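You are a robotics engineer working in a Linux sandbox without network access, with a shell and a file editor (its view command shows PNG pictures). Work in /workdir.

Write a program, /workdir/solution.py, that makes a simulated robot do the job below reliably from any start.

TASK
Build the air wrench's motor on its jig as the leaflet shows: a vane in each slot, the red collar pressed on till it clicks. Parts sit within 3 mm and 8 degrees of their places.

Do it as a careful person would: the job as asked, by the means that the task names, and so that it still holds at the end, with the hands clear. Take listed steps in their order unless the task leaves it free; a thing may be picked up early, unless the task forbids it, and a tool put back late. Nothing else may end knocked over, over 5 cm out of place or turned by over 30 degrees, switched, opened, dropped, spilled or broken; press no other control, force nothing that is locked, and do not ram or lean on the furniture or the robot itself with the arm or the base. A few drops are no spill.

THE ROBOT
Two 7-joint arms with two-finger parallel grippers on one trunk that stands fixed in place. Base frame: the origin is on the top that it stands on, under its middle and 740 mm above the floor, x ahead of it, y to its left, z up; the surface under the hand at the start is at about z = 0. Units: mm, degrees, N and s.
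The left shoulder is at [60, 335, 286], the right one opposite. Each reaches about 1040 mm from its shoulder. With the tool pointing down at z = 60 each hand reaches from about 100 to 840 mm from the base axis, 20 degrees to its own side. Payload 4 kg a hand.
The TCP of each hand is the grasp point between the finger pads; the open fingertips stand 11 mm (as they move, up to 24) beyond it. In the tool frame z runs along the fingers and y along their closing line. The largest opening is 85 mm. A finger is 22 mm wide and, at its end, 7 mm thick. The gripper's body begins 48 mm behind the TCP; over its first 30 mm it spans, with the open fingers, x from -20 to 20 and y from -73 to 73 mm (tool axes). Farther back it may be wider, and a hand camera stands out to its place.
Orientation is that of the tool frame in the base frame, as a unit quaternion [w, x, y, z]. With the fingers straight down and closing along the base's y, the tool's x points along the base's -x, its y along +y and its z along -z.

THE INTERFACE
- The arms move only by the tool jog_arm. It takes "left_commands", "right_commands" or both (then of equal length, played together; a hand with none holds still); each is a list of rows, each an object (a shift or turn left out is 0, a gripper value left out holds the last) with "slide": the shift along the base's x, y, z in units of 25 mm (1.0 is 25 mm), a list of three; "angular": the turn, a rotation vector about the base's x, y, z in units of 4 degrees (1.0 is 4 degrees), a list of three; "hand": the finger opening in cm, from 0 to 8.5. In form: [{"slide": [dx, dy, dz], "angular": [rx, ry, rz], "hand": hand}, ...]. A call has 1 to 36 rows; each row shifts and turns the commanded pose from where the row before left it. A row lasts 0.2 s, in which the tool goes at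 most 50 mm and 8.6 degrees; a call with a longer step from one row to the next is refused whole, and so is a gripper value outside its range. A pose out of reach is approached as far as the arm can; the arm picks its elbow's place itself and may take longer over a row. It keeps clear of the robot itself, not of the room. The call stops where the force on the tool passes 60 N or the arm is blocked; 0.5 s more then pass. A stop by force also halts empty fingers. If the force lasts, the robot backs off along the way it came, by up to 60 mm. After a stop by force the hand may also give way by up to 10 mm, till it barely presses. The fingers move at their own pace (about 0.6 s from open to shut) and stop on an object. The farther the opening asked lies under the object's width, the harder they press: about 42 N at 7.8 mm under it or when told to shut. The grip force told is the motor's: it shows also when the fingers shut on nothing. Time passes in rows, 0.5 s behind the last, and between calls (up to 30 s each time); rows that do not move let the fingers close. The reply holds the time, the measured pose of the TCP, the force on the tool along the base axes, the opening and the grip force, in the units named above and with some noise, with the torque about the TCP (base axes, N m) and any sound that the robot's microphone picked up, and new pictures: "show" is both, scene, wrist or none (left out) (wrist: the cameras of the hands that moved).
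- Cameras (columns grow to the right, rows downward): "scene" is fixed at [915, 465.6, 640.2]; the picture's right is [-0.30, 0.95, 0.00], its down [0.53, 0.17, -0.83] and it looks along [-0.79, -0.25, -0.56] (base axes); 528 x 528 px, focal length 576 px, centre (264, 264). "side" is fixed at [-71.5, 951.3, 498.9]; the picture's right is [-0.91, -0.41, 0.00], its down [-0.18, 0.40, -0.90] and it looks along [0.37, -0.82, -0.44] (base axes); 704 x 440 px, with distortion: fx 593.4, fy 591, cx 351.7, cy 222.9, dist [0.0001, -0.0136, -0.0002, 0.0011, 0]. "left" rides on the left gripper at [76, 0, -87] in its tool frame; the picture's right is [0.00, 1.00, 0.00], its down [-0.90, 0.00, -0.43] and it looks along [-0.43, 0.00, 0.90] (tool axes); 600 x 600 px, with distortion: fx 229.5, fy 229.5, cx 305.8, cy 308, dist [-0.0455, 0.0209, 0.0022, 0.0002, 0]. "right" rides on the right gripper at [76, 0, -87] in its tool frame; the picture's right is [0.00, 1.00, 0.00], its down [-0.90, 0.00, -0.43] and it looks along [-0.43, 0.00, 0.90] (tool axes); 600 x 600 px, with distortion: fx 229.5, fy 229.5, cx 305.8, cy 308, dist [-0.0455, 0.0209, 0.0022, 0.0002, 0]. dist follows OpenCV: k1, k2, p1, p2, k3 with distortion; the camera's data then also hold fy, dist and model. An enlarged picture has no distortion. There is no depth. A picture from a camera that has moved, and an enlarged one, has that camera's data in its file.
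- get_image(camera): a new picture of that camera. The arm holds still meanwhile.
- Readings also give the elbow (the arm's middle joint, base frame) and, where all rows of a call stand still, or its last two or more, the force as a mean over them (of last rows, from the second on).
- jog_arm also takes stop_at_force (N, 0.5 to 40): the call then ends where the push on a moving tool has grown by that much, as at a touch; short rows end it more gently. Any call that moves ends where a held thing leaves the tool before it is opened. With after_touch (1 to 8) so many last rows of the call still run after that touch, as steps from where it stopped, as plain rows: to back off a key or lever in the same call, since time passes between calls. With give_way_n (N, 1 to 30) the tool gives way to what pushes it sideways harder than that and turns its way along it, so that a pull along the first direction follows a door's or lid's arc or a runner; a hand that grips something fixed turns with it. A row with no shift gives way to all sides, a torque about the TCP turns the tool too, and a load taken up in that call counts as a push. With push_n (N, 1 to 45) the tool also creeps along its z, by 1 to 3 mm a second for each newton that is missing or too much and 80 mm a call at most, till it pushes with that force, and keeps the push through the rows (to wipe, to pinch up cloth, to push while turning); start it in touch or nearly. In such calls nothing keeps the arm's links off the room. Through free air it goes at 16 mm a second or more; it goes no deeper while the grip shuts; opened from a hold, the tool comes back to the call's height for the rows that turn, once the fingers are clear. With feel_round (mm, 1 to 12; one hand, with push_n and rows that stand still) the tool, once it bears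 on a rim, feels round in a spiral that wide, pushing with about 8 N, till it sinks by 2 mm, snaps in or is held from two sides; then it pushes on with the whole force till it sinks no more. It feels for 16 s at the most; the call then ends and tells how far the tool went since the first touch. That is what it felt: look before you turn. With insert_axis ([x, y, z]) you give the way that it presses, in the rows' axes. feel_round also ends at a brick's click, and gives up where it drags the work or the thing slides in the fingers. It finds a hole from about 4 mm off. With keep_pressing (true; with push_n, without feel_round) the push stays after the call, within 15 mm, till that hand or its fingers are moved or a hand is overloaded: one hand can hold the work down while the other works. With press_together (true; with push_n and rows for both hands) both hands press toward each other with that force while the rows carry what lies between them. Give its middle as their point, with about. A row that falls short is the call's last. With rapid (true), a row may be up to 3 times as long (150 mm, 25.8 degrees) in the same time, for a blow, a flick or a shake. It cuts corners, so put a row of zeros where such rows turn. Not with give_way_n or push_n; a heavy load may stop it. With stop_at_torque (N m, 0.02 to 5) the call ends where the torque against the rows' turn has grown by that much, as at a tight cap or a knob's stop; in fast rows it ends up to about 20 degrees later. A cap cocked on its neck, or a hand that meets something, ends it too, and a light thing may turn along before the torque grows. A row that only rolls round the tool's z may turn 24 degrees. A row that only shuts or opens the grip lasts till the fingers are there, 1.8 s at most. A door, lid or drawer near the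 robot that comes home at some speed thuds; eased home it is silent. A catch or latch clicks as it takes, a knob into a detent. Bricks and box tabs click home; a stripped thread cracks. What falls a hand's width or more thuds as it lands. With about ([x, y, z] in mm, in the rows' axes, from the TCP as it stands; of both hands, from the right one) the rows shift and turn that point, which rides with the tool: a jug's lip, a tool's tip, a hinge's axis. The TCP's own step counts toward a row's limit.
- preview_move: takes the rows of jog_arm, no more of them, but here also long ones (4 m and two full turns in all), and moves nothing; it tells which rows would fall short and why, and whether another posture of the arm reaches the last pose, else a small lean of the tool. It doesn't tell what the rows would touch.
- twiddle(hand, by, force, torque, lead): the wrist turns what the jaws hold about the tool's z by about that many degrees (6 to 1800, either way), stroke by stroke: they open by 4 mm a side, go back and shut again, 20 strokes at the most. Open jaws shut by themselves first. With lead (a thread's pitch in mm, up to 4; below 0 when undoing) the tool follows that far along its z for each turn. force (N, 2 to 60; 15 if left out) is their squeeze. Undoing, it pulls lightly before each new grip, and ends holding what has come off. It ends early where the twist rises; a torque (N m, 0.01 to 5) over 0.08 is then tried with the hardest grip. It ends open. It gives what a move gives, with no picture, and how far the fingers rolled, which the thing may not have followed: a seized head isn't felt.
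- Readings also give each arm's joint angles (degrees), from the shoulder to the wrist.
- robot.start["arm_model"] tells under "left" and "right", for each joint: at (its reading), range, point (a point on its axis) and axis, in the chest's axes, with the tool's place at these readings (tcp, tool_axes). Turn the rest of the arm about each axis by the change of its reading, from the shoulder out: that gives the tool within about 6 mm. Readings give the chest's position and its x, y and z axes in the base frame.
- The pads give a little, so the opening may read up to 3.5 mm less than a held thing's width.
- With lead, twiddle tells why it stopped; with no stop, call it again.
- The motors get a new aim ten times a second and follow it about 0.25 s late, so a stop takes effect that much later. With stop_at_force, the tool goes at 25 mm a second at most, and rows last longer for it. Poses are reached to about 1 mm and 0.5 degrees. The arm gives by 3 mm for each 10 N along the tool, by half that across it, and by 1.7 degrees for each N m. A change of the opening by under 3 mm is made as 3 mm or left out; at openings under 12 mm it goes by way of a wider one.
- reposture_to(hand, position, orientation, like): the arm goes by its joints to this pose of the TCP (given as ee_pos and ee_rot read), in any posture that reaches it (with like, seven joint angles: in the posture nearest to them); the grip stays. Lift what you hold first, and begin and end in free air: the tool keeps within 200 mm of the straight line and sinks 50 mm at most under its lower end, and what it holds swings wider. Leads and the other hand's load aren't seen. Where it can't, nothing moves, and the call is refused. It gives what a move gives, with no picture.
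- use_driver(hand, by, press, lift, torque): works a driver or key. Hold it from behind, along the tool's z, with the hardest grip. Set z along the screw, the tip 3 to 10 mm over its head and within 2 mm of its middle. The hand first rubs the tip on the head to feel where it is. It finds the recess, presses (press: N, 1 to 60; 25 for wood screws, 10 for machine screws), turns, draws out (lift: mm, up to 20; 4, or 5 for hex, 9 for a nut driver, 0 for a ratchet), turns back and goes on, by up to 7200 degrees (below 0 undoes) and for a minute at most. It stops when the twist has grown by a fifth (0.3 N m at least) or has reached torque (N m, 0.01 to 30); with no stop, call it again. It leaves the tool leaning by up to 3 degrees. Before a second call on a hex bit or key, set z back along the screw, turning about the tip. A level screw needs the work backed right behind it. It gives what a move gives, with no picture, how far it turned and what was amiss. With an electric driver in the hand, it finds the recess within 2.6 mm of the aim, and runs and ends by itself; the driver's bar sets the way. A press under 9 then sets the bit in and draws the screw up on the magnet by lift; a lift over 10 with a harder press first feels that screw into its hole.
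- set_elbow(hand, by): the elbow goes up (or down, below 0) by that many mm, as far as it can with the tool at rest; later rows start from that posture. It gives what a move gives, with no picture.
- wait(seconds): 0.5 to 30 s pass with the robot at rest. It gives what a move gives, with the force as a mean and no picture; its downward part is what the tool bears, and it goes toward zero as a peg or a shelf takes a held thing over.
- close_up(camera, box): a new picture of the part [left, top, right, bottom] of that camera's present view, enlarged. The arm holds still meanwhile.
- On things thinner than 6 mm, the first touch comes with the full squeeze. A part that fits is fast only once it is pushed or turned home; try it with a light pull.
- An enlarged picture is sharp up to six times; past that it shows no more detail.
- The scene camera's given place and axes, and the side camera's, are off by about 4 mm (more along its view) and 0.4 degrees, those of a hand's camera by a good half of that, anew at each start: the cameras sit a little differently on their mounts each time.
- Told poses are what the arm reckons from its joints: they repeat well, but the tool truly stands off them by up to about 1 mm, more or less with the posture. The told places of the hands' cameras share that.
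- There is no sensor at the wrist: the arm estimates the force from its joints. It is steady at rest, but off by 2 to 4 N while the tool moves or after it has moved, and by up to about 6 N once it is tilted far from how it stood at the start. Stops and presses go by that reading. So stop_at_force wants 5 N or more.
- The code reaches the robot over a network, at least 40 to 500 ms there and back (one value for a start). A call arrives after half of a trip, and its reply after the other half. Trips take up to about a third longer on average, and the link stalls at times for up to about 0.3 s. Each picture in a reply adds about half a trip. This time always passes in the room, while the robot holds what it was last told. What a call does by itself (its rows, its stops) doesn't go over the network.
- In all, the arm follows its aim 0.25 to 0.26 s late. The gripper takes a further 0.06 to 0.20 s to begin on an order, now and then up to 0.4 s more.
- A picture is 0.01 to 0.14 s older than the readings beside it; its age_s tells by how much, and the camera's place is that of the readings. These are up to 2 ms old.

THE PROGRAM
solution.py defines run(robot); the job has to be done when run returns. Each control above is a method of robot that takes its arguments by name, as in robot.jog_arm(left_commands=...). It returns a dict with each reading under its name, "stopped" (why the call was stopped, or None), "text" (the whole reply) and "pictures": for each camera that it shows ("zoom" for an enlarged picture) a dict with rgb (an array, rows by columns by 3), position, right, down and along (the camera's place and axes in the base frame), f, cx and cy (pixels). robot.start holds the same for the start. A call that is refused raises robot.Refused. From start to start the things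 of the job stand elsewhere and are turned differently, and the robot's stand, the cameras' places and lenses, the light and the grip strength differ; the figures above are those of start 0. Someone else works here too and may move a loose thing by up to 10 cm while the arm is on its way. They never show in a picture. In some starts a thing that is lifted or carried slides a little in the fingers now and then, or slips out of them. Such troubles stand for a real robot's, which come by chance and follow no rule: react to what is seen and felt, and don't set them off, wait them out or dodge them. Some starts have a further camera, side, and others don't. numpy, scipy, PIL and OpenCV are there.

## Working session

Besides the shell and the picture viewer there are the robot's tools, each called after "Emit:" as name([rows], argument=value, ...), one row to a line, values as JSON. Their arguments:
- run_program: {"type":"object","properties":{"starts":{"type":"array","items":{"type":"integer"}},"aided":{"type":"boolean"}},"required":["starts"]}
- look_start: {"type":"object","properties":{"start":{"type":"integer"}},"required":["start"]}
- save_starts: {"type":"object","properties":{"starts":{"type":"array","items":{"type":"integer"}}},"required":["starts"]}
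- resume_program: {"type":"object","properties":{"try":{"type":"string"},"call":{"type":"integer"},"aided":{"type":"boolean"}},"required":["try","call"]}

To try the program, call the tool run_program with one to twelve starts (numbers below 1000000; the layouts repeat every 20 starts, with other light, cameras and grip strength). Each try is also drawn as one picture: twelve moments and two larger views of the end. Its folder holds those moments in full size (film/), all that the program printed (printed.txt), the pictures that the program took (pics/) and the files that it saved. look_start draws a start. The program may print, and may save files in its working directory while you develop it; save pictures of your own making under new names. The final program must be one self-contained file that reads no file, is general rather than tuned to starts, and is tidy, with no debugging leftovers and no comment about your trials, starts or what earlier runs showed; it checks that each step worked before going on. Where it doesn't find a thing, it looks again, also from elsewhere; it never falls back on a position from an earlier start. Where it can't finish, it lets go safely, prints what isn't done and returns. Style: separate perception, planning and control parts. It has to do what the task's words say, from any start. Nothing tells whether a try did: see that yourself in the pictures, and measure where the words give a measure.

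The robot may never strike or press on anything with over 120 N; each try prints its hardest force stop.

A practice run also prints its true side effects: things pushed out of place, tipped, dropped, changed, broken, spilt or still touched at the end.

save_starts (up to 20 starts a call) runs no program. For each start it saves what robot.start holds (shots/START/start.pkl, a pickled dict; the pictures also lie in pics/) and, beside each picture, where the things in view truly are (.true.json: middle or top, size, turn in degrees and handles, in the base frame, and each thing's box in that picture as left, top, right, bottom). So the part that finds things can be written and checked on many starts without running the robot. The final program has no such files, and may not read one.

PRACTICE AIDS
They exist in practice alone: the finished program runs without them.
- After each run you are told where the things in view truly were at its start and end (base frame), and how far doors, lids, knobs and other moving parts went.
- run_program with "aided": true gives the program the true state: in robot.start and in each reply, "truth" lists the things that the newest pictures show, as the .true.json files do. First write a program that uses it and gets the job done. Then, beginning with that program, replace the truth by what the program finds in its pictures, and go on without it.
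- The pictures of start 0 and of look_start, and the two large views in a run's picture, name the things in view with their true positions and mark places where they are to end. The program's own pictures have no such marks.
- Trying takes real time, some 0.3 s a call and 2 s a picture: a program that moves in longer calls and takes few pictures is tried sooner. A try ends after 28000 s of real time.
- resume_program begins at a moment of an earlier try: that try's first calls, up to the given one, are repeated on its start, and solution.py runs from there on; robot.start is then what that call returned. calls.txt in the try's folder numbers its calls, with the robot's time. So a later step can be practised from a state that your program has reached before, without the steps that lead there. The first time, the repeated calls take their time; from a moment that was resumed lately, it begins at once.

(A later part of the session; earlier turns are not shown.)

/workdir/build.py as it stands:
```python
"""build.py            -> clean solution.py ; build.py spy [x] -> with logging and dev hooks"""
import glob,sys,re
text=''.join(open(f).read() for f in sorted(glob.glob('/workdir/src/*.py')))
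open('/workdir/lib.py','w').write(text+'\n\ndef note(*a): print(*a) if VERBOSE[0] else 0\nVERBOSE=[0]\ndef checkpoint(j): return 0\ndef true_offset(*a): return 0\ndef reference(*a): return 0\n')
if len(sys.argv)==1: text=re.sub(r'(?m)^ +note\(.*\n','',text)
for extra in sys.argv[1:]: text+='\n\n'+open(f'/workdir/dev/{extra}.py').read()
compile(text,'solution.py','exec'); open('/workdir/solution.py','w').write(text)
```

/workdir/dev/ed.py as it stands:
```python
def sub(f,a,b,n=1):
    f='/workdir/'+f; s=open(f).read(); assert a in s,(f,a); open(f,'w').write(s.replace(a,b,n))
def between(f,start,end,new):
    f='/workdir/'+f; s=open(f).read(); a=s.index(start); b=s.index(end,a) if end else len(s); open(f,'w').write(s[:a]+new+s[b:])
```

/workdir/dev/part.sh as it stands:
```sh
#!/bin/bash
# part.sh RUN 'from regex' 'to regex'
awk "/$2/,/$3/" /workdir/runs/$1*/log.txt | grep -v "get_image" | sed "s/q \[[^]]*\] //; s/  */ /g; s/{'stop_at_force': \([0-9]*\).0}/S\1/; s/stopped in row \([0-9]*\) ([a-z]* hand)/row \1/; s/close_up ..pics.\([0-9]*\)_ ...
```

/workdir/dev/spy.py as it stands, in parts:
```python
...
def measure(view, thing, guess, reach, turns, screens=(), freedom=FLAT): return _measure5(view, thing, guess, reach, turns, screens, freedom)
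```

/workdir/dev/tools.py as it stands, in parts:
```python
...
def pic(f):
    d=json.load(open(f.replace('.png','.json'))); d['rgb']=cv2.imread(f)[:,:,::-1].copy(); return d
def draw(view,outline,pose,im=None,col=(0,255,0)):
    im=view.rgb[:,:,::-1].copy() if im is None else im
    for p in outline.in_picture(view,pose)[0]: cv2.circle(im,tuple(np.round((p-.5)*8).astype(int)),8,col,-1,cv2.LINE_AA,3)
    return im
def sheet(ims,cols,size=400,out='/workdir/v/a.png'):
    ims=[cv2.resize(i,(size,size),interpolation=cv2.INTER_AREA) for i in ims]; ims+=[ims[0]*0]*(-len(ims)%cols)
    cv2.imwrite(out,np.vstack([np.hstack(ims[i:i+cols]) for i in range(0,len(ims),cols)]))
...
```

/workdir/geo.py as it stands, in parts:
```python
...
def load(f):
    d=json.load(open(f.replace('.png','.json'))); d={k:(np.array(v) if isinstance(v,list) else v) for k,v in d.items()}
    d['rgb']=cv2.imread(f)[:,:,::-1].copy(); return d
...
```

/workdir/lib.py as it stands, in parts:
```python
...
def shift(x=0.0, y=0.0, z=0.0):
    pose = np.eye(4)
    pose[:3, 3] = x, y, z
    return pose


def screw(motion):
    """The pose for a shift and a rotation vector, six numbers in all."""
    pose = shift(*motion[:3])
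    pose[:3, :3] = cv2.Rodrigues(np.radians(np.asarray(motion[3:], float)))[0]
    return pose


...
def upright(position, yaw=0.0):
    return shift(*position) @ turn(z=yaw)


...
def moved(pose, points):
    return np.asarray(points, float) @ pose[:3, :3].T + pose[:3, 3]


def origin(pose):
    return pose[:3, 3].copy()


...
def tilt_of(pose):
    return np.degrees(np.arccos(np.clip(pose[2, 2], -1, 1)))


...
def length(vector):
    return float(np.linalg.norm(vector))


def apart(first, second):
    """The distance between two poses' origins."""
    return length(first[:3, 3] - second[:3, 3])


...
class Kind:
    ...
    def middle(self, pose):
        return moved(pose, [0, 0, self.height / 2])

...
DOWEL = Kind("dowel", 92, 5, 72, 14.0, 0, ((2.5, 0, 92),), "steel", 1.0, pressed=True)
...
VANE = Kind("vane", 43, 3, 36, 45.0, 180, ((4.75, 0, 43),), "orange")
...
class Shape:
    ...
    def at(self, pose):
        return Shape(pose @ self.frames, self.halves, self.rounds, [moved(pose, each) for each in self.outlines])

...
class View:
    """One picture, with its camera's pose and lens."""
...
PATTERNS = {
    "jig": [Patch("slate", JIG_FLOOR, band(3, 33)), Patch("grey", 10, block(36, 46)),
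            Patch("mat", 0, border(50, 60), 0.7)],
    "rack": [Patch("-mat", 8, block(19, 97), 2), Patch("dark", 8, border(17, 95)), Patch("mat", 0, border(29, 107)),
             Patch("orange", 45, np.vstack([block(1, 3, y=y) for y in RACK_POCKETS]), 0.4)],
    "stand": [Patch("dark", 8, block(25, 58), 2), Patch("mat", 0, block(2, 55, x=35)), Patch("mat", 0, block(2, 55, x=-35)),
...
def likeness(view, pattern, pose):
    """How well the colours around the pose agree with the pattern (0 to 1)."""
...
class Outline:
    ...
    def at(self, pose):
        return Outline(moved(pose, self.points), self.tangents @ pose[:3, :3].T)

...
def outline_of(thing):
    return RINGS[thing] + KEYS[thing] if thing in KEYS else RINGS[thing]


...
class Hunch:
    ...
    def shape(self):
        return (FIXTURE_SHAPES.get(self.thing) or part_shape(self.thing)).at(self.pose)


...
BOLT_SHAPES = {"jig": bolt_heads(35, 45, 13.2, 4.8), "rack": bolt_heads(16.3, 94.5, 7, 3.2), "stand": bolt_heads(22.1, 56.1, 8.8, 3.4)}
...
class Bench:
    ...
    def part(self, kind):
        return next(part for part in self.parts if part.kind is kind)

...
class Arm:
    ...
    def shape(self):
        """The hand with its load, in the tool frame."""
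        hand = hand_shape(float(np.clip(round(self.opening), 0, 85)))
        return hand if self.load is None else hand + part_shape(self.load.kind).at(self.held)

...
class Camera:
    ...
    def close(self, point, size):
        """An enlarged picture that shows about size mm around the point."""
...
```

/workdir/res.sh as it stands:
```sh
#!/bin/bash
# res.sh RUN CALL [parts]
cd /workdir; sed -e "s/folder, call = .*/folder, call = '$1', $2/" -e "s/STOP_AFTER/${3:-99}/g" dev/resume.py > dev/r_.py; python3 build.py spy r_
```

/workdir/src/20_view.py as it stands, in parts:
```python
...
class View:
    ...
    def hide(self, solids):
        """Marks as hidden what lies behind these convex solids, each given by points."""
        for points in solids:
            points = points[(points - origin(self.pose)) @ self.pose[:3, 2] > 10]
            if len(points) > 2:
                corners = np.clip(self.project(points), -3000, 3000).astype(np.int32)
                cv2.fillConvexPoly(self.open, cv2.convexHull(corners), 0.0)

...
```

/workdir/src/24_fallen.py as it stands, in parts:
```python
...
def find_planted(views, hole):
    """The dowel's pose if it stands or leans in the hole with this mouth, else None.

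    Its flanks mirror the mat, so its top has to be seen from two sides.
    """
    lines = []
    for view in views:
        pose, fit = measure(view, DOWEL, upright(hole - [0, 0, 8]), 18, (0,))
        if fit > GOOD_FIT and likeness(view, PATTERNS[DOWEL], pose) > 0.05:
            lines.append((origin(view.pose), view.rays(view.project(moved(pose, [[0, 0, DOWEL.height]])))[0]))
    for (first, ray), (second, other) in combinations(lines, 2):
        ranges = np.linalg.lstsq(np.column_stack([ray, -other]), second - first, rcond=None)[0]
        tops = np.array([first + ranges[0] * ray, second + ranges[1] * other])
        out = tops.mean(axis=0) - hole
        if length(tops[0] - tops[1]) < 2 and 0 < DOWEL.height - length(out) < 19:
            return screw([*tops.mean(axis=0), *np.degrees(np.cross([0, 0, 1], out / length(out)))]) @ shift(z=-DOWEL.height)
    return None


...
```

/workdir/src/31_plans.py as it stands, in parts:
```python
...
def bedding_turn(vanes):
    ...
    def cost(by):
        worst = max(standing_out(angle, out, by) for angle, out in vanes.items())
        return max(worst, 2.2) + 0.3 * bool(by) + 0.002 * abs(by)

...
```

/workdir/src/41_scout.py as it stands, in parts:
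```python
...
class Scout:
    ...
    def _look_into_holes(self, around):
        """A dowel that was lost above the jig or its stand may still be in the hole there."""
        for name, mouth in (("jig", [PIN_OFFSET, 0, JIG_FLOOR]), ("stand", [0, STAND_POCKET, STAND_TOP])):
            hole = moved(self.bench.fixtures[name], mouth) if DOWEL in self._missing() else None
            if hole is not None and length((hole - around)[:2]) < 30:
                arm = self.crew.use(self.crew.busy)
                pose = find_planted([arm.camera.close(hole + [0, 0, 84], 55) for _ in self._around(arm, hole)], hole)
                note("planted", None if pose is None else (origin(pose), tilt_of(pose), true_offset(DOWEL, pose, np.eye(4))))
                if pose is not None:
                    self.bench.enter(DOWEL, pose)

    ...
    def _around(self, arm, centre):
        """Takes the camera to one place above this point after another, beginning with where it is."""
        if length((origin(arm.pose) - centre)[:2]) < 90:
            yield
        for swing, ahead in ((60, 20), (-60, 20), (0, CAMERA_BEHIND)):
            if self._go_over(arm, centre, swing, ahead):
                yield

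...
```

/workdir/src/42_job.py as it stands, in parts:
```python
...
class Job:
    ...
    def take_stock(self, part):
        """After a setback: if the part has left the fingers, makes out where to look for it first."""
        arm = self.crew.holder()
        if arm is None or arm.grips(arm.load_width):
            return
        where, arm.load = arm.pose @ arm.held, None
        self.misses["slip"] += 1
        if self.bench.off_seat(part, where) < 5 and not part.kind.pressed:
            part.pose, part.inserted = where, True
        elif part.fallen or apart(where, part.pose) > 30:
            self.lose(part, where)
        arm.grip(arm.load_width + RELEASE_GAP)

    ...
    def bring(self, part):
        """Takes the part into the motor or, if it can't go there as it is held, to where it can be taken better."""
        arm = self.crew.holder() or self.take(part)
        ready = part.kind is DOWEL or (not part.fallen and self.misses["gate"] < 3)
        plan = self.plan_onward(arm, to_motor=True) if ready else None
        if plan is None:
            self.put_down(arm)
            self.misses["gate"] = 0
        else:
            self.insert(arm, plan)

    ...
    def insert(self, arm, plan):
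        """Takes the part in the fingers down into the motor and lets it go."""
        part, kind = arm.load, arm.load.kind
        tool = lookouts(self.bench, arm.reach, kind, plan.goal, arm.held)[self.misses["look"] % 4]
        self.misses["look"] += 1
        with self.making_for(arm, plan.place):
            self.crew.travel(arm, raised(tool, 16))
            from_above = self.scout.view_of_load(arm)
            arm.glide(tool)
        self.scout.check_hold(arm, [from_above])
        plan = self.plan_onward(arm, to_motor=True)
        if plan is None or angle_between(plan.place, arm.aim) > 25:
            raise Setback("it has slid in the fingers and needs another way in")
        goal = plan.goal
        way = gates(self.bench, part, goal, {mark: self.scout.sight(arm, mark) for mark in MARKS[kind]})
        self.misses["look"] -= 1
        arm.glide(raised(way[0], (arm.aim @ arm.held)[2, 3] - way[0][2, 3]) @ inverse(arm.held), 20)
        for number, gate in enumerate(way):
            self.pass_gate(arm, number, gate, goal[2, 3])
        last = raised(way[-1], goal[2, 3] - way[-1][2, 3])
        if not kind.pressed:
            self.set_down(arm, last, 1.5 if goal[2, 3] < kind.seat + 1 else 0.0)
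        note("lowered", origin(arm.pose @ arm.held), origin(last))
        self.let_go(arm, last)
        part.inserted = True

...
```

```bash
cd /workdir && python3 - <<'E'
import sys; sys.path.insert(0,'dev')
from ed import *
sub('src/31_plans.py','''max(worst, 2.2) + 0.3 * bool(by)''','''max(worst, 2.4) + 0.1 * bool(by)''')
sub('src/41_scout.py','''        """A dowel that was lost above the jig or its stand may still be in the hole there."""''','''        """A dowel that was lost near the jig or its stand may be in the hole there."""''')
sub('src/41_scout.py','''length((hole - around)[:2]) < 30:''','''length((hole - around)[:2]) < 90:''')
sub('src/42_job.py','''        elif part.fallen or apart(where, part.pose) > 30:
''','''        elif part.fallen or apart(where, part.pose) > (80 if part.kind in (DOWEL, VANE) else 30):    # a pocket catches these
''')
E
./res.sh 071_start176 71 2; grep -n "VANE_RADIUS =" src/*.py; grep -n "def measure_level" -A22 src/2*.py
```

```text
src/10_head.py:108:VANE_RADIUS = 11.6      # from the motor's axis to a vane's middle
src/22_edges.py:230:def measure_level(view, kind, guess, reach, screens):
src/22_edges.py-231-    """The pose of a part that stands near the guess, and how well it fits.
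src/22_edges.py-232-
src/22_edges.py-233-    A wide part that shows its rim but not the features of its top is upside down.
src/22_edges.py-234-    """
src/22_edges.py-235-    pose, fit = measure(view, kind, guess, reach, any_turns(kind), screens)
src/22_edges.py-236-    if fit > GOOD_FIT or kind.period != 360:
src/22_edges.py-237-        return pose, fit
src/22_edges.py-238-    rim, rim_fit = measure(view, "disc", raised(guess, kind.height), reach, (0,), screens)
src/22_edges.py-239-    return pose if fit > 0.4 else rim @ turn(x=180), 0.8 * rim_fit
src/22_edges.py-240-
src/22_edges.py-241-
src/22_edges.py-242-def measure_held(view, kind, tool, held, opening, screens=()):
src/22_edges.py-243-    """A part's pose in the tool frame, which may have slid from held, and how well it fits.
src/22_edges.py-244-
src/22_edges.py-245-    Between the flat pads a part can only shift along them and swing about the closing line. One
src/22_edges.py-246-    picture tells little about distance, so a shift across the fingers is the last thing believed.
src/22_edges.py-247-    """
src/22_edges.py-248-    if kind is VANE:
src/22_edges.py-249-        return measure_held_vane(view, tool, held)
src/22_edges.py-250-    if kind is DOWEL:
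src/22_edges.py-251-        return measure_held_dowel(view, tool, held)
src/22_edges.py-252-    pads = tool @ shift(x=held[0, 3] * kind.flat, z=tip_reach(opening) - 3) @ turn(x=90)
```

Emit:
resume_program(try="071_start176", call=71, aided=true)

```text
start 176: the program ran to its end; ended at 470 s after 269 calls; force stops 0; side effects: vm dowel is still touched; picture: runs/072_start176/film.png
truly, at the start (base frame, mm): long dowel middle [315.0, 160.0, 54.0], turned -90.0 degrees; bronze end plate middle [29.0, -106.0, 8.0], turned -81.0 degrees; slotted rotor middle [244.0, 307.0, 40.0], turned 84.0 degrees; motor cylinder middle [217.0, 146.0, 24.0], turned 70.0 degrees; fibre vane middle [200.0, -110.0, 30.0], turned -90.0 degrees; fibre vane middle [200.0, -140.0, 30.0], turned -90.0 degrees; fibre vane middle [200.0, -170.0, 30.0], turned -90.0 degrees; fibre vane middle [200.0, -200.0, 30.0], turned -90.0 degrees; fibre vane middle [200.0, -230.0, 30.0], turned -90.0 degrees; fibre vane middle [200.0, -260.0, 30.0], turned -90.0 degrees; alloy end plate middle [111.0, 43.0, 6.0], turned 133.0 degrees; rotor bearing middle [135.0, -220.0, 4.0], turned 144.0 degrees; snap collar middle [391.0, -255.0, 5.0], turned 24.0 degrees; leaflet middle [500.0, 42.0, 133.0], turned -96.0 degrees; tool oil tin middle [607.0, -550.0, 55.0], turned -76.0 degrees
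truly, at the end (base frame, mm): long dowel middle [268.0, 10.0, 168.0], turned -85.0 degrees; bronze end plate middle [29.0, -106.0, 8.0], turned -81.0 degrees; slotted rotor middle [244.0, 307.0, 40.0], turned 84.0 degrees; motor cylinder middle [217.0, 146.0, 24.0], turned 70.0 degrees; fibre vane middle [200.0, -110.0, 30.0], turned -90.0 degrees; fibre vane middle [200.0, -140.0, 30.0], turned -90.0 degrees; fibre vane middle [200.0, -170.0, 30.0], turned -90.0 degrees; fibre vane middle [200.0, -200.0, 30.0], turned -90.0 degrees; fibre vane middle [200.0, -230.0, 30.0], turned -90.0 degrees; fibre vane middle [200.0, -260.0, 30.0], turned -90.0 degrees; alloy end plate middle [111.0, 43.0, 6.0], turned 133.0 degrees; rotor bearing middle [135.0, -220.0, 4.0], turned 144.0 degrees; snap collar middle [391.0, -255.0, 5.0], turned 24.0 degrees; leaflet middle [500.0, 42.0, 133.0], turned -96.0 degrees
dowel: it didn't go in
dowel: the right arm didn't get through: out of reach
dowel: it didn't go in
dowel: it didn't go in
dowel: it didn't go in
dowel: the right arm didn't get through: out of reach
dowel: it didn't go in
dowel: the right arm didn't get through: out of reach
dowel: it didn't go in
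dowel: it didn't go in
dowel: it didn't go in
dowel: it didn't go in
dowel: the right arm didn't get through: out of reach
dowel: the right arm didn't get through: out of reach
dowel: it didn't go in
dowel: it didn't go in
dowel: it didn't go in
dowel: it didn't go in
dowel: the right arm didn't get through: out of reach
dowel: it didn't go in
Stopped the dowel won't go in
```

```bash
cd /workdir && W=250 dev/part.sh 072_start176 '== dowel' 'zzzz' | head -75; grep -n "def measure_held_dowel" -A22 src/22_edges.py
```

```text
== dowel 0.0 @71 cpu 1 
 #72 pic 089
 #74 t115.6 r n17 [319.7, 139.9, 155.5] F [-1.7, 1.5, 1.0] g 0.1 w 14.0 
 #75 pic 093
 #77 t119.2 r n11 [296.5, 152.0, 155.3] F [-0.1, 1.0, 0.5] g 0.1 w 14.0 
 #78 pic 097
 #80 t121.2 r n3 [258.6, 108.6, 155.7] F [-1.0, 0.7, -0.1] g 0.1 w 14.0 
 #81 pic 100
planted (array([314.82, 159.38, 21.79]), np.float64(6.369310769685629), ([-1.8, 3.6, -13.5], 5))
plan right 0.2 lean 0 6 width 5.0 19.0 goal [267.86 10.25 14. ] 0
 #83 t126.8 r n7 1.9 [321.2, 157.9, 152.9] F [-0.5, -0.8, 0.7] g 0.0 w 18.7 
 #85 t128.6 r n4 [321.1, 158.2, 144.4] F [0.0, 1.7, -0.3] g 0.1 w 18.7 
 #86 t132.8 r n17 S7 [321.3, 158.2, 98.4] F [-1.2, 1.2, 2.1] g 0.0 w 18.7 
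touch False at -2.42 advance 0.14
 #87 t133.7 r n1 [321.3, 158.2, 98.5] F [-1.2, 1.2, 2.2] g 0.0 w 18.7 
 #88 t135.1 r n1 0.0 [321.3, 158.3, 98.5] F [-1.0, 1.6, 2.2] g 37.0 w 4.7 
ref None
 #89 t136.6 r n4 [321.2, 158.1, 119.3] F [-0.8, 1.1, -1.6] g 36.5 w 4.7 
 #91 t139.8 r n9 [226.1, 18.1, 135.5] F [-0.4, 2.0, -0.1] g 36.7 w 4.7 
 #92 pic 113
 #93 t142.0 r n5 [226.4, 18.1, 120.8] F [-0.3, 0.5, 3.9] g 37.1 w 4.7 
 #94 pic 116
hold [-5.83 0.41 87.68] moved [ 0.57 0.41 10.95] [-0.14 1.87 -0.01] fit 0.93 true ([-2.1, -0.2, 2.8], 3) tilt 1.82
 #95 pic 117
mark jig [-0.06 -0.07 0. ] -0.02 fit 0.99
 #96 t145.1 r n5 [266.6, 10.8, 120.5] F [-3.4, 2.4, 3.8] g 36.9 w 4.7 
 #97 t146.4 r n5 S7 [267.1, 10.9, 120.5] F [-1.4, 1.5, 1.5] g 36.7 w 4.7 row 3: TOUCH 
 #98 pic 120
hold [-5.08 0.7 90.69] moved [0.75 0.29 3.01] [-0.25 0.76 -0.02] fit 0.9 true ([-4.4, 0.1, -0.7], 5) tilt 0.72
 #99 t148.5 r n4 [267.1, 9.5, 123.4] F [-0.5, 3.0, 0.3] g 37.0 w 4.7 
 #100 t151.3 r n10 [267.2, 9.1, 214.0] F [0.8, 2.4, -0.8] g 36.8 w 4.7 
SETBACK it didn't go in
== dowel 0.0 @100 cpu 5 dow(19,-0,169 y6 t6)
 #102 t153.2 r n4 [228.1, 18.4, 149.6] F [0.2, 2.6, 0.9] g 37.0 w 4.7 
 #103 pic 126
 #104 t155.4 r n5 [227.5, 17.9, 133.5] F [-1.2, 3.0, 0.9] g 37.3 w 4.7 
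 #105 pic 128
hold [-14.7 0.05 89.69] moved [-9.62 -0.65 -1. ] [ 0.62 -7.97 0.14] fit 0.79 true ([-1.2, -0.2, -0.5], 6) tilt 8.0
 #106 pic 129
mark jig [-0.06 0.09 0. ] -0.02 fit 0.98
 #107 t158.5 r n5 [264.5, 11.4, 134.5] F [1.5, 1.0, 0.3] g 36.6 w 4.7 
 #108 t160.4 r n6 S7 [264.5, 11.6, 125.6] F [-1.5, 1.3, 1.2] g 36.3 w 4.7 
 #109 t162.3 r n5 S7 [264.4, 11.9, 122.5] F [0.3, 0.6, 1.6] g 37.1 w 4.7 
 #110 t164.0 r n5 S7 [264.5, 11.5, 117.0] F [-0.6, 2.7, 3.2] g 37.0 w 4.7 
 #111 pic 135
hold [-14.79 -0.04 89.36] moved [-0.08 -0.09 -0.33] [ 0.07 -0.09 0.01] fit 0.71 true ([-0.9, 0.5, -0.7], 2) tilt 0.11
 #112 t166.2 r n7 S14 [264.4, 12.0, 115.1] F [0.3, 3.7, -3.3] g 37.2 w 4.7 row 4: TOUCH 
 #113 pic 137
hold [-12.7 0.65 84.94] moved [ 2.09 0.69 -4.42] [-0.43 0.88 -0.08] fit 0.91 true ([-2.3, -0.3, 4.0], 2) tilt 0.98
 #114 t168.5 r n4 [265.4, 10.5, 115.4] F [-0.2, 2.9, -13.7] g 36.5 w 4.7 
 #115 t170.3 r n1 [265.4, 10.1, 121.8] F [-1.4, 1.1, 1.5] g 36.6 w 4.7 
SETBACK the right arm didn't get through: out of reach
== dowel 0.0 @115 cpu 7 dow(22,-0,78 y6 t1)
 #117 t173.3 r n5 [225.7, 19.3, 145.7] F [-0.2, 0.8, -0.1] g 36.9 w 4.7 
 #118 pic 143
 #119 t175.4 r n5 [225.5, 19.9, 128.9] F [-0.6, 2.0, 1.4] g 36.5 w 4.7 
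 #120 pic 145
hold [-13.4 0.08 84.81] moved [-0.7 -0.57 -0.13] [ 0.18 -0.54 0.04] fit 0.83 true ([-2.7, 0.6, 4.7], 1) tilt 0.42
 #121 pic 146
mark jig [0.08 0.06 0. ] -0.02 fit 1.0
 #122 t178.6 r n5 [264.8, 10.9, 128.4] F [-1.7, 1.0, 0.6] g 37.0 w 4.7 
 #123 t180.7 r n6 S7 [264.6, 11.9, 120.6] F [-0.4, 1.5, 5.7] g 36.9 w 4.7 
 #124 t181.9 r n5 S7 [264.6, 12.3, 120.6] F [0.1, 2.5, 1.0] g 37.0 w 4.7 row 2: TOUCH 
 #125 pic 151
hold [-13.29 0.37 86.11] moved [0.11 0.29 1.3 ] [-0.33 0.34 -0.07] fit 0.87 true ([-1.8, -0.2, 3.3], 1) tilt 0.2
 #126 t184.2 r n4 [265.1, 10.9, 122.7] F [-0.4, 1.5, 0.2] g 36.2 w 4.7 
 #127 t187.0 r n10 [264.8, 10.8, 209.6] F [-0.2, 2.3, -0.3] g 36.6 w 4.7 
SETBACK it didn't go in
== dowel 0.0 @127 cpu 8 dow(22,-0,165 y6 t1)
 #129 t189.0 r n4 [224.9, 17.5, 145.8] F [0.0, 0.7, 0.5] g 36.7 w 4.7 
 #130 pic 156
 #131 t191.1 r n5 [225.4, 17.8, 129.7] F [-0.7, 1.5, 3.3] g 36.6 w 4.7 
 #132 pic 159
hold [-13.36 0.07 85.37] moved [-0.08 -0.31 -0.75] [ 0.14 -0.15 0.03] fit 0.9 true ([-2.6, 0.7, 3.9], 1) tilt 0.12
 #133 pic 160
300:def measure_held_dowel(view, tool, held):
301-    """The same for the dowel, whose flanks can't be told from the pads' edges: its two ends have to do."""
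302-    grip = np.clip((tip_reach(DOWEL.width) - 3 - held[2, 3]) / held[2, 2], 40, DOWEL.height - 5)
303-    pivot = turn(z=bearing_of(held[1, :3]) - 90) @ shift(z=grip) @ turn(x=90)    # its y along the dowel, its z the closing line
304-    facing = bearing_of(moved(inverse(tool @ held), origin(view.pose)))
305-    top = (RINGS[DOWEL] + circle(2.5, DOWEL.height - DOWEL.chamfer, count=12)).at(inverse(pivot))
306-    foot = circle(2.5, DOWEL.chamfer, count=20, span=(facing - 55, facing + 55)).at(inverse(pivot))
307-    found = []
308-    for swing in (1.5, 10):
309-        frame = search_edges(view, top, tool @ held @ pivot, (0, 12), (0,), 0.3)
310-        frame = search_edges(view, foot, frame, 0, np.arange(-swing, swing + 0.1, 0.25), 0.4)
311-        frame = search_edges(view, top, frame, (0, 4), (0,), 0.3)
312-        found.append(fit_edges(view, top + foot, frame, (0.15, 3, 0.1, 1, 0, 4), (0.6, 0.4, 0.4)))
313-    frame, fit = found[found[1][1] > found[0][1] + 0.12]
314-    return inverse(tool) @ frame @ inverse(pivot), fit
315-
316-
317-def measure_built(view, kind, seat, screens):
318-    """The pose of a part that should be at its seat, and how well it fits.
319-
320-    A vane may stand out of its slot and the dowel may lean; a big part may stand proud or tilted.
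321-    """
322-    if kind is VANE:
```

```bash
cd /workdir && sed -n '/^def fits/,/^def [a-z]*(.*):$/p' dev/tools.py | head -30; grep -n "_FITS\|fits.pkl" dev/spy.py | head; cat > /tmp/t.py <<'E'
import sys; sys.path.insert(0,'/workdir/dev')
from tools import *
st=pickle.load(open('/workdir/runs/071_start176/state_0071.pkl','rb')); d,load,corr,mat=st['arms']['right']
hole=np.array([314.82,159.38,22]); ims=[]; L=[]
for n in (89,93,97,100):
    v=View(pic(f'/workdir/runs/072_start176/pics/{n:03d}_zoom.png'),corr,mat)
    pose,fit=measure(v,DOWEL,upright(hole-[0,0,8]),18,(0,))
    top=moved(pose,[0,0,92]); ray=(top-origin(v.pose))/length(top-origin(v.pose)); L.append((origin(v.pose),ray))
    print(n,origin(v.pose),top,fit,likeness(v,PATTERNS[DOWEL],pose),'at z100',top+ray*(100-top[2])/ray[2]); ims.append(draw(v,outline_of(DOWEL),pose))
sheet(ims,4,380)
E
python3 /tmp/t.py
```

```text
def fits(runs,fn=None,thing=None):
    """recorded perception calls: (run, call, name, args, result, truth)"""
    for f in sorted(glob.glob(f'/workdir/runs/{runs}*/fits.pkl')):
        with open(f,'rb') as s:
            while True:
                try: name,n,args,res,tr=pickle.load(s)
                except EOFError: break
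                t=args[1][1] if args[1][0]=='hunch' else args[1]; t=t if isinstance(t,str) else t[1]
                if (fn is None or name==fn) and (thing is None or t.startswith(thing)): yield f.split('/')[-2],n,name,_real(args),res,tr
def bench_at(run,n):
    f=max(x for x in glob.glob(glob.glob(f'/workdir/runs/{run}*')[0]+'/state_*.pkl') if int(x[-8:-4])<=n) if any(int(x[-8:-4])<=n for x in glob.glob(glob.glob(f'/workdir/runs/{run}*')[0]+'/state_*.pkl')) else min(glob.glob(glob.glob(f'/workdir/runs/{run}*')[0]+'/state_*.pkl'))
    st=pickle.load(open(f,'rb')); b=Bench([(60,335,286),(60,-335,286)]); b.fixtures=st['fixtures']
    for p,s in zip(b.parts,st['parts']): p.pose,_,p.built,p.inserted=s
    return b
def solids_at(run,n):
    b=bench_at(run,n); return b.holders()+b.motor()
93:_REC = open("fits.pkl", "ab"); _DEPTH = [0]
89 [364.54 107.78 224.64] [322.82 160.67 106.  ] 0.9773805737495422 1.0 at z100 [320.71 163.35 100.  ]
93 [301.98 211.93 243.54] [322.41 169.11 106.  ] 1.0 0.9428077936172485 at z100 [323.3  167.25 100.  ]
97 [364.36 180.76 244.04] [322.13 156.14 106.  ] 1.0 1.0 at z100 [320.29 155.07 100.  ]
100 [311.98 159.17 243.84] [326.46 147.36 106.  ] 1.0 1.0 at z100 [327.09 146.85 100.  ]
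```

View /workdir/v/a.png

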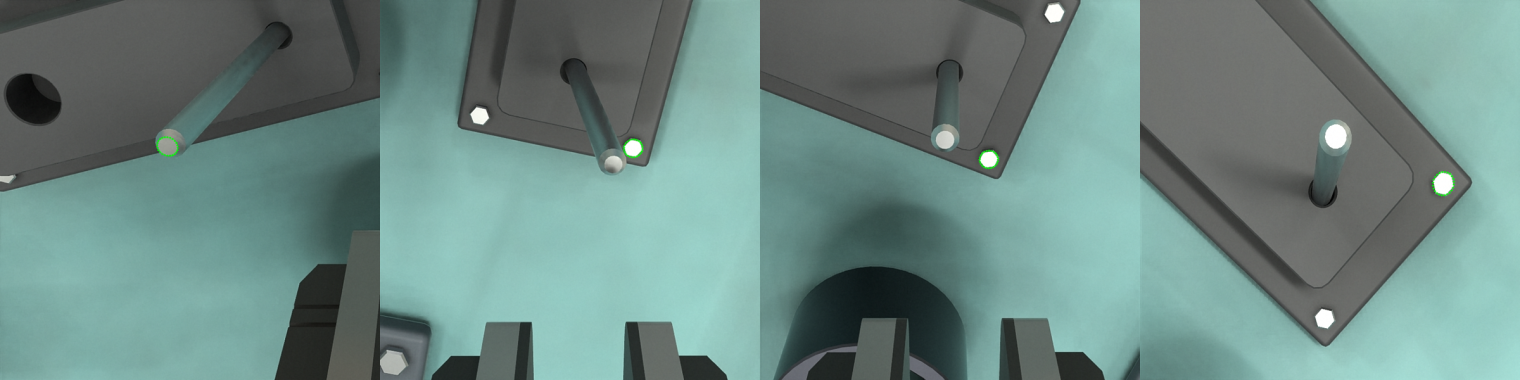

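```bash
cd /workdir && cat src/20_view.py | sed -n 1,200p; grep -n "def search_edges" -A34 src/22_edges.py; grep -n "^def measure(" -A12 src/22_edges.py
```

```text
# ======================================================================================
# Perception: pictures
# ======================================================================================

class View:
    """One picture, with its camera's pose and lens."""

    def __init__(self, picture, correction, mat=None):
        self.rgb = np.asarray(picture["rgb"])
        self.open = np.ones(self.rgb.shape[:2], np.float32)    # 0 where the hand hides the room
        left, _, right = np.linalg.svd(np.column_stack([picture[k] for k in ("right", "down", "along")]))
        self.told = shift(*picture["position"])
        self.told[:3, :3] = left @ right
        self.pose = self.told @ correction
        self.focal = np.array([picture["f"], picture.get("fy", picture["f"])])
        self.centre = np.array([picture["cx"], picture["cy"]])
        self.lens = picture.get("dist")
        self.mat = self._mat_colour() if mat is None else mat
        self.takes = [self]    # of a held part there may be more, with other backgrounds: only what all show counts

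    def _mat_colour(self):
        """The colour of the bench's teal mat, against which all others are judged."""
        pixels = self.rgb[::3, ::3].reshape(-1, 3).astype(float)
        teal = (pixels[:, 1] > 1.15 * pixels[:, 0]) & (pixels[:, 1] > 60) & (pixels[:, 2] < 1.25 * pixels[:, 1])
        if teal.sum() < 50:
            return np.array([125.0, 175.0, 175.0])
        pixels = pixels[teal]
        return np.median(pixels[pixels[:, 1] >= np.percentile(pixels[:, 1], 30)], axis=0)

    def _distorted(self, flat):
        if self.lens is None:
            return flat
        k1, k2, p1, p2, k3 = self.lens
        x, y = np.clip(flat[..., 0], -3, 3), np.clip(flat[..., 1], -3, 3)
        r2 = x * x + y * y
        scale = 1 + r2 * (k1 + r2 * (k2 + r2 * k3))
        return np.stack([x * scale + 2 * p1 * x * y + p2 * (r2 + 2 * x * x),
                         y * scale + 2 * p2 * x * y + p1 * (r2 + 2 * y * y)], axis=-1)

    def project(self, points, pose=None):
        pose = self.pose if pose is None else pose
        local = (np.asarray(points, float) - pose[:3, 3]) @ pose[:3, :3]
        return self._distorted(local[..., :2] / np.maximum(local[..., 2:], 1e-3)) * self.focal + self.centre

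    def rays(self, pixels):
        """The unit vectors from the camera through these pixels."""
        flat = seen = (pixels - self.centre) / self.focal
        for _ in range(5):
            flat = flat + seen - self._distorted(flat)
        rays = np.column_stack([flat, np.ones(len(flat))]) @ self.pose[:3, :3].T
        return rays / np.linalg.norm(rays, axis=1, keepdims=True)

    def shows(self, pixels, margin=2):
        rows, columns = self.rgb.shape[:2]
        return np.all((pixels > margin) & (pixels < [columns - margin, rows - margin]), axis=-1)

    def hide(self, solids):
        """Marks as hidden what lies behind these convex solids, each given by points."""
        for points in solids:
            points = points[(points - origin(self.pose)) @ self.pose[:3, 2] > 10]
            if len(points) > 2:
                corners = np.clip(self.project(points), -3000, 3000).astype(np.int32)
                cv2.fillConvexPoly(self.open, cv2.convexHull(corners), 0.0)

    def pixels_per_mm(self, point):
        return self.focal[0] / max(1.0, (np.asarray(point) - origin(self.pose)) @ self.pose[:3, 2])

    @staticmethod
    def sample(image, pixels):
        """The image's values at pixel positions of any shape."""
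        flat = np.clip(pixels.reshape(-1, 2) - 0.5, -9, 9000).astype(np.float32)
        padded = np.resize(flat, (len(flat) // 512 + 1, 512, 2))
        values = cv2.remap(image, padded, None, cv2.INTER_LINEAR, borderMode=cv2.BORDER_REPLICATE)
        return values.reshape(-1, *image.shape[2:])[:len(flat)].reshape(*pixels.shape[:-1], *image.shape[2:])

    @cached_property
    def tones(self):
        """The picture for finding edges: smoothed, with its dark range stretched."""
        return cv2.GaussianBlur(np.sqrt(self.rgb / self.mat).astype(np.float32), (0, 0), 0.8)

    @cached_property
    def grain(self):
        """At each pixel, the steepest slope of the tones that the camera's grain alone may give."""
        rgb = self.rgb.astype(np.float32)
        scatter = np.median(abs(rgb - cv2.GaussianBlur(rgb, (0, 0), 1.5))[::3, ::3]) / self.mat.mean()
        return np.float32(np.maximum(0.9 * scatter / (cv2.blur(self.tones.mean(axis=2), (7, 7)) + 0.01), 0.005))

    @cached_property
    def colours(self):
        """For each named colour, how much each pixel looks like it (0 to 1)."""
        ratio = np.log(cv2.GaussianBlur(self.rgb.astype(np.float32), (0, 0), 0.6) / self.mat + 0.03)
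        light = ratio[..., 1]
        red, blue = ratio[..., 0] - light, ratio[..., 2] - light

        def ramp(value, zero, one):
            return np.clip((value - zero) / (one - zero), 0, 1).astype(np.float32)

        grey = ramp(red, 0.09, 0.17) * ramp(red, 0.55, 0.42) * ramp(abs(blue - 0.03), 0.2, 0.12)
        bright, bluish = grey * ramp(light, -0.15, 0.1), ramp(blue, 0.13, 0.3)
        dark = ramp(light, -0.3, -0.5) * ramp(red, 0.55, 0.42) * np.maximum(grey, ramp(light, -0.7, -1.0))
        return {
            "mat": ramp(abs(red), 0.15, 0.08) * ramp(abs(blue), 0.09, 0.04) * ramp(light, -1.0, -0.6),
            "grey": grey, "bright": bright, "dark": dark, "blue": bluish,
            "steel": np.maximum(grey, bluish),
            "dull": np.maximum(grey - bright, dark),
            "slate": grey * ramp(light, -0.05, -0.2) * ramp(blue, 0.01, 0.04),
            "paper": ramp(red, 0.12, 0.2) * ramp(red, 0.55, 0.45) * ramp(blue, 0.0, -0.025) * ramp(blue, -0.25, -0.15)
                     * ramp(light, -0.6, -0.3),
            "orange": ramp(red, 0.3, 0.5) * ramp(blue, -0.15, -0.35),
            "bronze": ramp(blue, -0.15, -0.35),    # orange, or olive where it mirrors the mat
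            "red": ramp(red, 0.55, 0.85) * ramp(blue, -0.28, -0.14),
            "any": np.ones_like(grey),
        }
140:def search_edges(view, outline, pose, reach, turns=(0,), step=0.5):
141-    """The pose within reach of the given one, in its own plane, where the outline fits best."""
142-    xs, ys = (np.arange(-each, each + 1e-6, step) if each else np.zeros(1) for each in np.broadcast_to(reach, 2))
143-    shifts = np.array([(x, y, 0) for x in xs for y in ys]) @ pose[:3, :3].T
144-    edges = edge_field(view, max(1.0, 0.6 * step * outline.scale(view, pose)))
145-    best_score, best = -1.0, pose
146-    for angle in turns:
147-        turned = pose @ turn(z=angle)
148-        nx, ny = outline.in_picture(view, turned)[1].T
149-        pixels = view.project(moved(turned, outline.points)[None] + shifts[:, None])
150-        crosswise = np.stack([2 * nx * nx - 1, 2 * nx * ny, 2 * ny * ny - 1], axis=1)
151-        scores = (np.clip((View.sample(edges, pixels) * crosswise).sum(-1), 0, 1) * view.shows(pixels)).mean(axis=1)
152-        if scores.max() > best_score:
153-            best_score, best = scores.max(), shift(*shifts[scores.argmax()]) @ turned
154-    return best
155-
156-
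157-FLAT = (5, 5, 0, 0, 0, 10)    # how freely a fit may shift (mm) and turn (degrees) a thing
158-ROUND = (5, 5, 0, 0, 0, 0)
159-LOOSE = (5, 5, 3, 0.4, 0.4, 5)    # for a camera that isn't calibrated yet
160-
161-
162-def fit_edges(view, outline, pose, freedom=FLAT, windows=(1.0, 0.6, 0.4, 0.4)):
163-    """Fits the outline to the picture. Gives the pose and the share of the outline that is on edges."""
164-    freedom = np.array(freedom, float)
165-    free, scale, motion = freedom > 0, outline.scale(view, pose), np.zeros(6)
166-
167-    def posed(values):
168-        motion[free] = values
169-        return pose @ screw(motion)
170-
171-    values = np.zeros(free.sum())
172-    for window in windows:
173-        pixels, normals = outline.in_picture(view, posed(values))
174-        offsets, weights = edge_offsets(view, pixels, normals, max(2.0, window * scale))
192:def measure(view, thing, guess, reach, turns, screens=(), freedom=FLAT):
193-    """Finds the exact pose of a level thing near the guess. Gives the pose and how well it fits (0 to 1).
194-
195-    The thing may be turned by any of the turns; screens are shapes that may hide some of it.
196-    """
197-    def seen(outline, pose):
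198-        own = [part_shape(thing).at(pose)] if thing is ROTOR else []
199-        return outline.seen(view, pose, [*screens, *own]) if screens or own else outline
200-
201-    rings, step = seen(RINGS[thing], guess), {VANE: 0.25, DOWEL: 0.5}.get(thing, max(0.5, np.max(reach) / 14))
202-    if thing in ("rack", "stand", VANE):
203-        pose = search_edges(view, rings, guess, reach, [each for each in turns if abs(each) < 90], step)
204-        pose, _ = fit_edges(view, rings, pose, FLAT, (max(step, 0.6), 0.6, 0.4))
```

```bash
cd /workdir && python3 - <<'E'
import sys; sys.path.insert(0,'dev')
from ed import *
sub('src/24_fallen.py','''    for (first, ray), (second, other) in combinations(lines, 2):
        ranges = np.linalg.lstsq(np.column_stack([ray, -other]), second - first, rcond=None)[0]
        tops = np.array([first + ranges[0] * ray, second + ranges[1] * other])
        out = tops.mean(axis=0) - hole
        if length(tops[0] - tops[1]) < 2 and 0 < DOWEL.height - length(out) < 19:
            return screw([*tops.mean(axis=0), *np.degrees(np.cross([0, 0, 1], out / length(out)))]) @ shift(z=-DOWEL.height)
''','''    for some in (some for count in range(len(lines), 1, -1) for some in combinations(lines, count)):
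        across = np.vstack([np.eye(3) - np.outer(ray, ray) for _, ray in some])
        eyes = np.concatenate([eye - eye @ ray * ray for eye, ray in some])
        top = np.linalg.lstsq(across, eyes, rcond=None)[0]
        if length(across @ top - eyes) < 1.5 and 0 < DOWEL.height - length(top - hole) < 19:
            return screw([*top, *np.degrees(np.cross([0, 0, 1], top - hole) / length(top - hole))]) @ shift(z=-DOWEL.height)
''')
sub('src/20_view.py','''    def pixels_per_mm(self, point):''','''    def without(self, shape):
        """The same view with this shape painted out, so that it can't be mistaken for something else."""
        self.hide(shape.outlines)
        self.rgb = cv2.inpaint(np.ascontiguousarray(self.rgb, np.uint8), cv2.dilate(np.uint8(self.open == 0), np.ones((9, 9))), 3, cv2.INPAINT_TELEA)
        return self

    def pixels_per_mm(self, point):''')
sub('src/41_scout.py','''                pose = find_planted([arm.camera.close(hole + [0, 0, 84], 55) for _ in self._around(arm, hole)], hole)
''','''                bolts = BOLT_SHAPES[name].at(self.bench.fixtures[name])    # their heads look like the dowel's top
                pose = find_planted([arm.camera.close(hole + [0, 0, 84], 55).without(bolts) for _ in self._around(arm, hole)], hole)
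''')
sub('src/42_job.py','''arm.held)[self.misses["look"] % 4]''','''arm.held)[(self.misses["look"] + self.misses["gate"]) % 4]''')
sub('src/42_job.py','''        ready = part.kind is DOWEL or (not part.fallen and self.misses["gate"] < 3)
''','''        ready = self.misses["gate"] < 5 if part.kind is DOWEL else self.misses["gate"] < 3 and not part.fallen
''')
E
python3 build.py spy; cat > /tmp/t.py <<'E'
import sys; sys.path.insert(0,'/workdir/dev')
from tools import *
st=pickle.load(open('/workdir/runs/071_start176/state_0071.pkl','rb')); d,load,corr,mat=st['arms']['right']
hole=np.array([314.82,159.38,22]); ims=[]; V=[]
for n in (89,93,97,100):
    v=View(pic(f'/workdir/runs/072_start176/pics/{n:03d}_zoom.png'),corr,mat).without(BOLT_SHAPES['stand'].at(st['fixtures']['stand'])); V.append(v)
    pose,fit=measure(v,DOWEL,upright(hole-[0,0,8]),18,(0,))
    ims.append(draw(v,outline_of(DOWEL),pose))
p=find_planted(V,hole); print(origin(p),DOWEL.middle(p),tilt_of(p))
sheet(ims,4,300)
E
python3 /tmp/t.py
```

```text
[313.79 158.65   8.07] [317.2  161.07  53.88] 5.206197587790678
```

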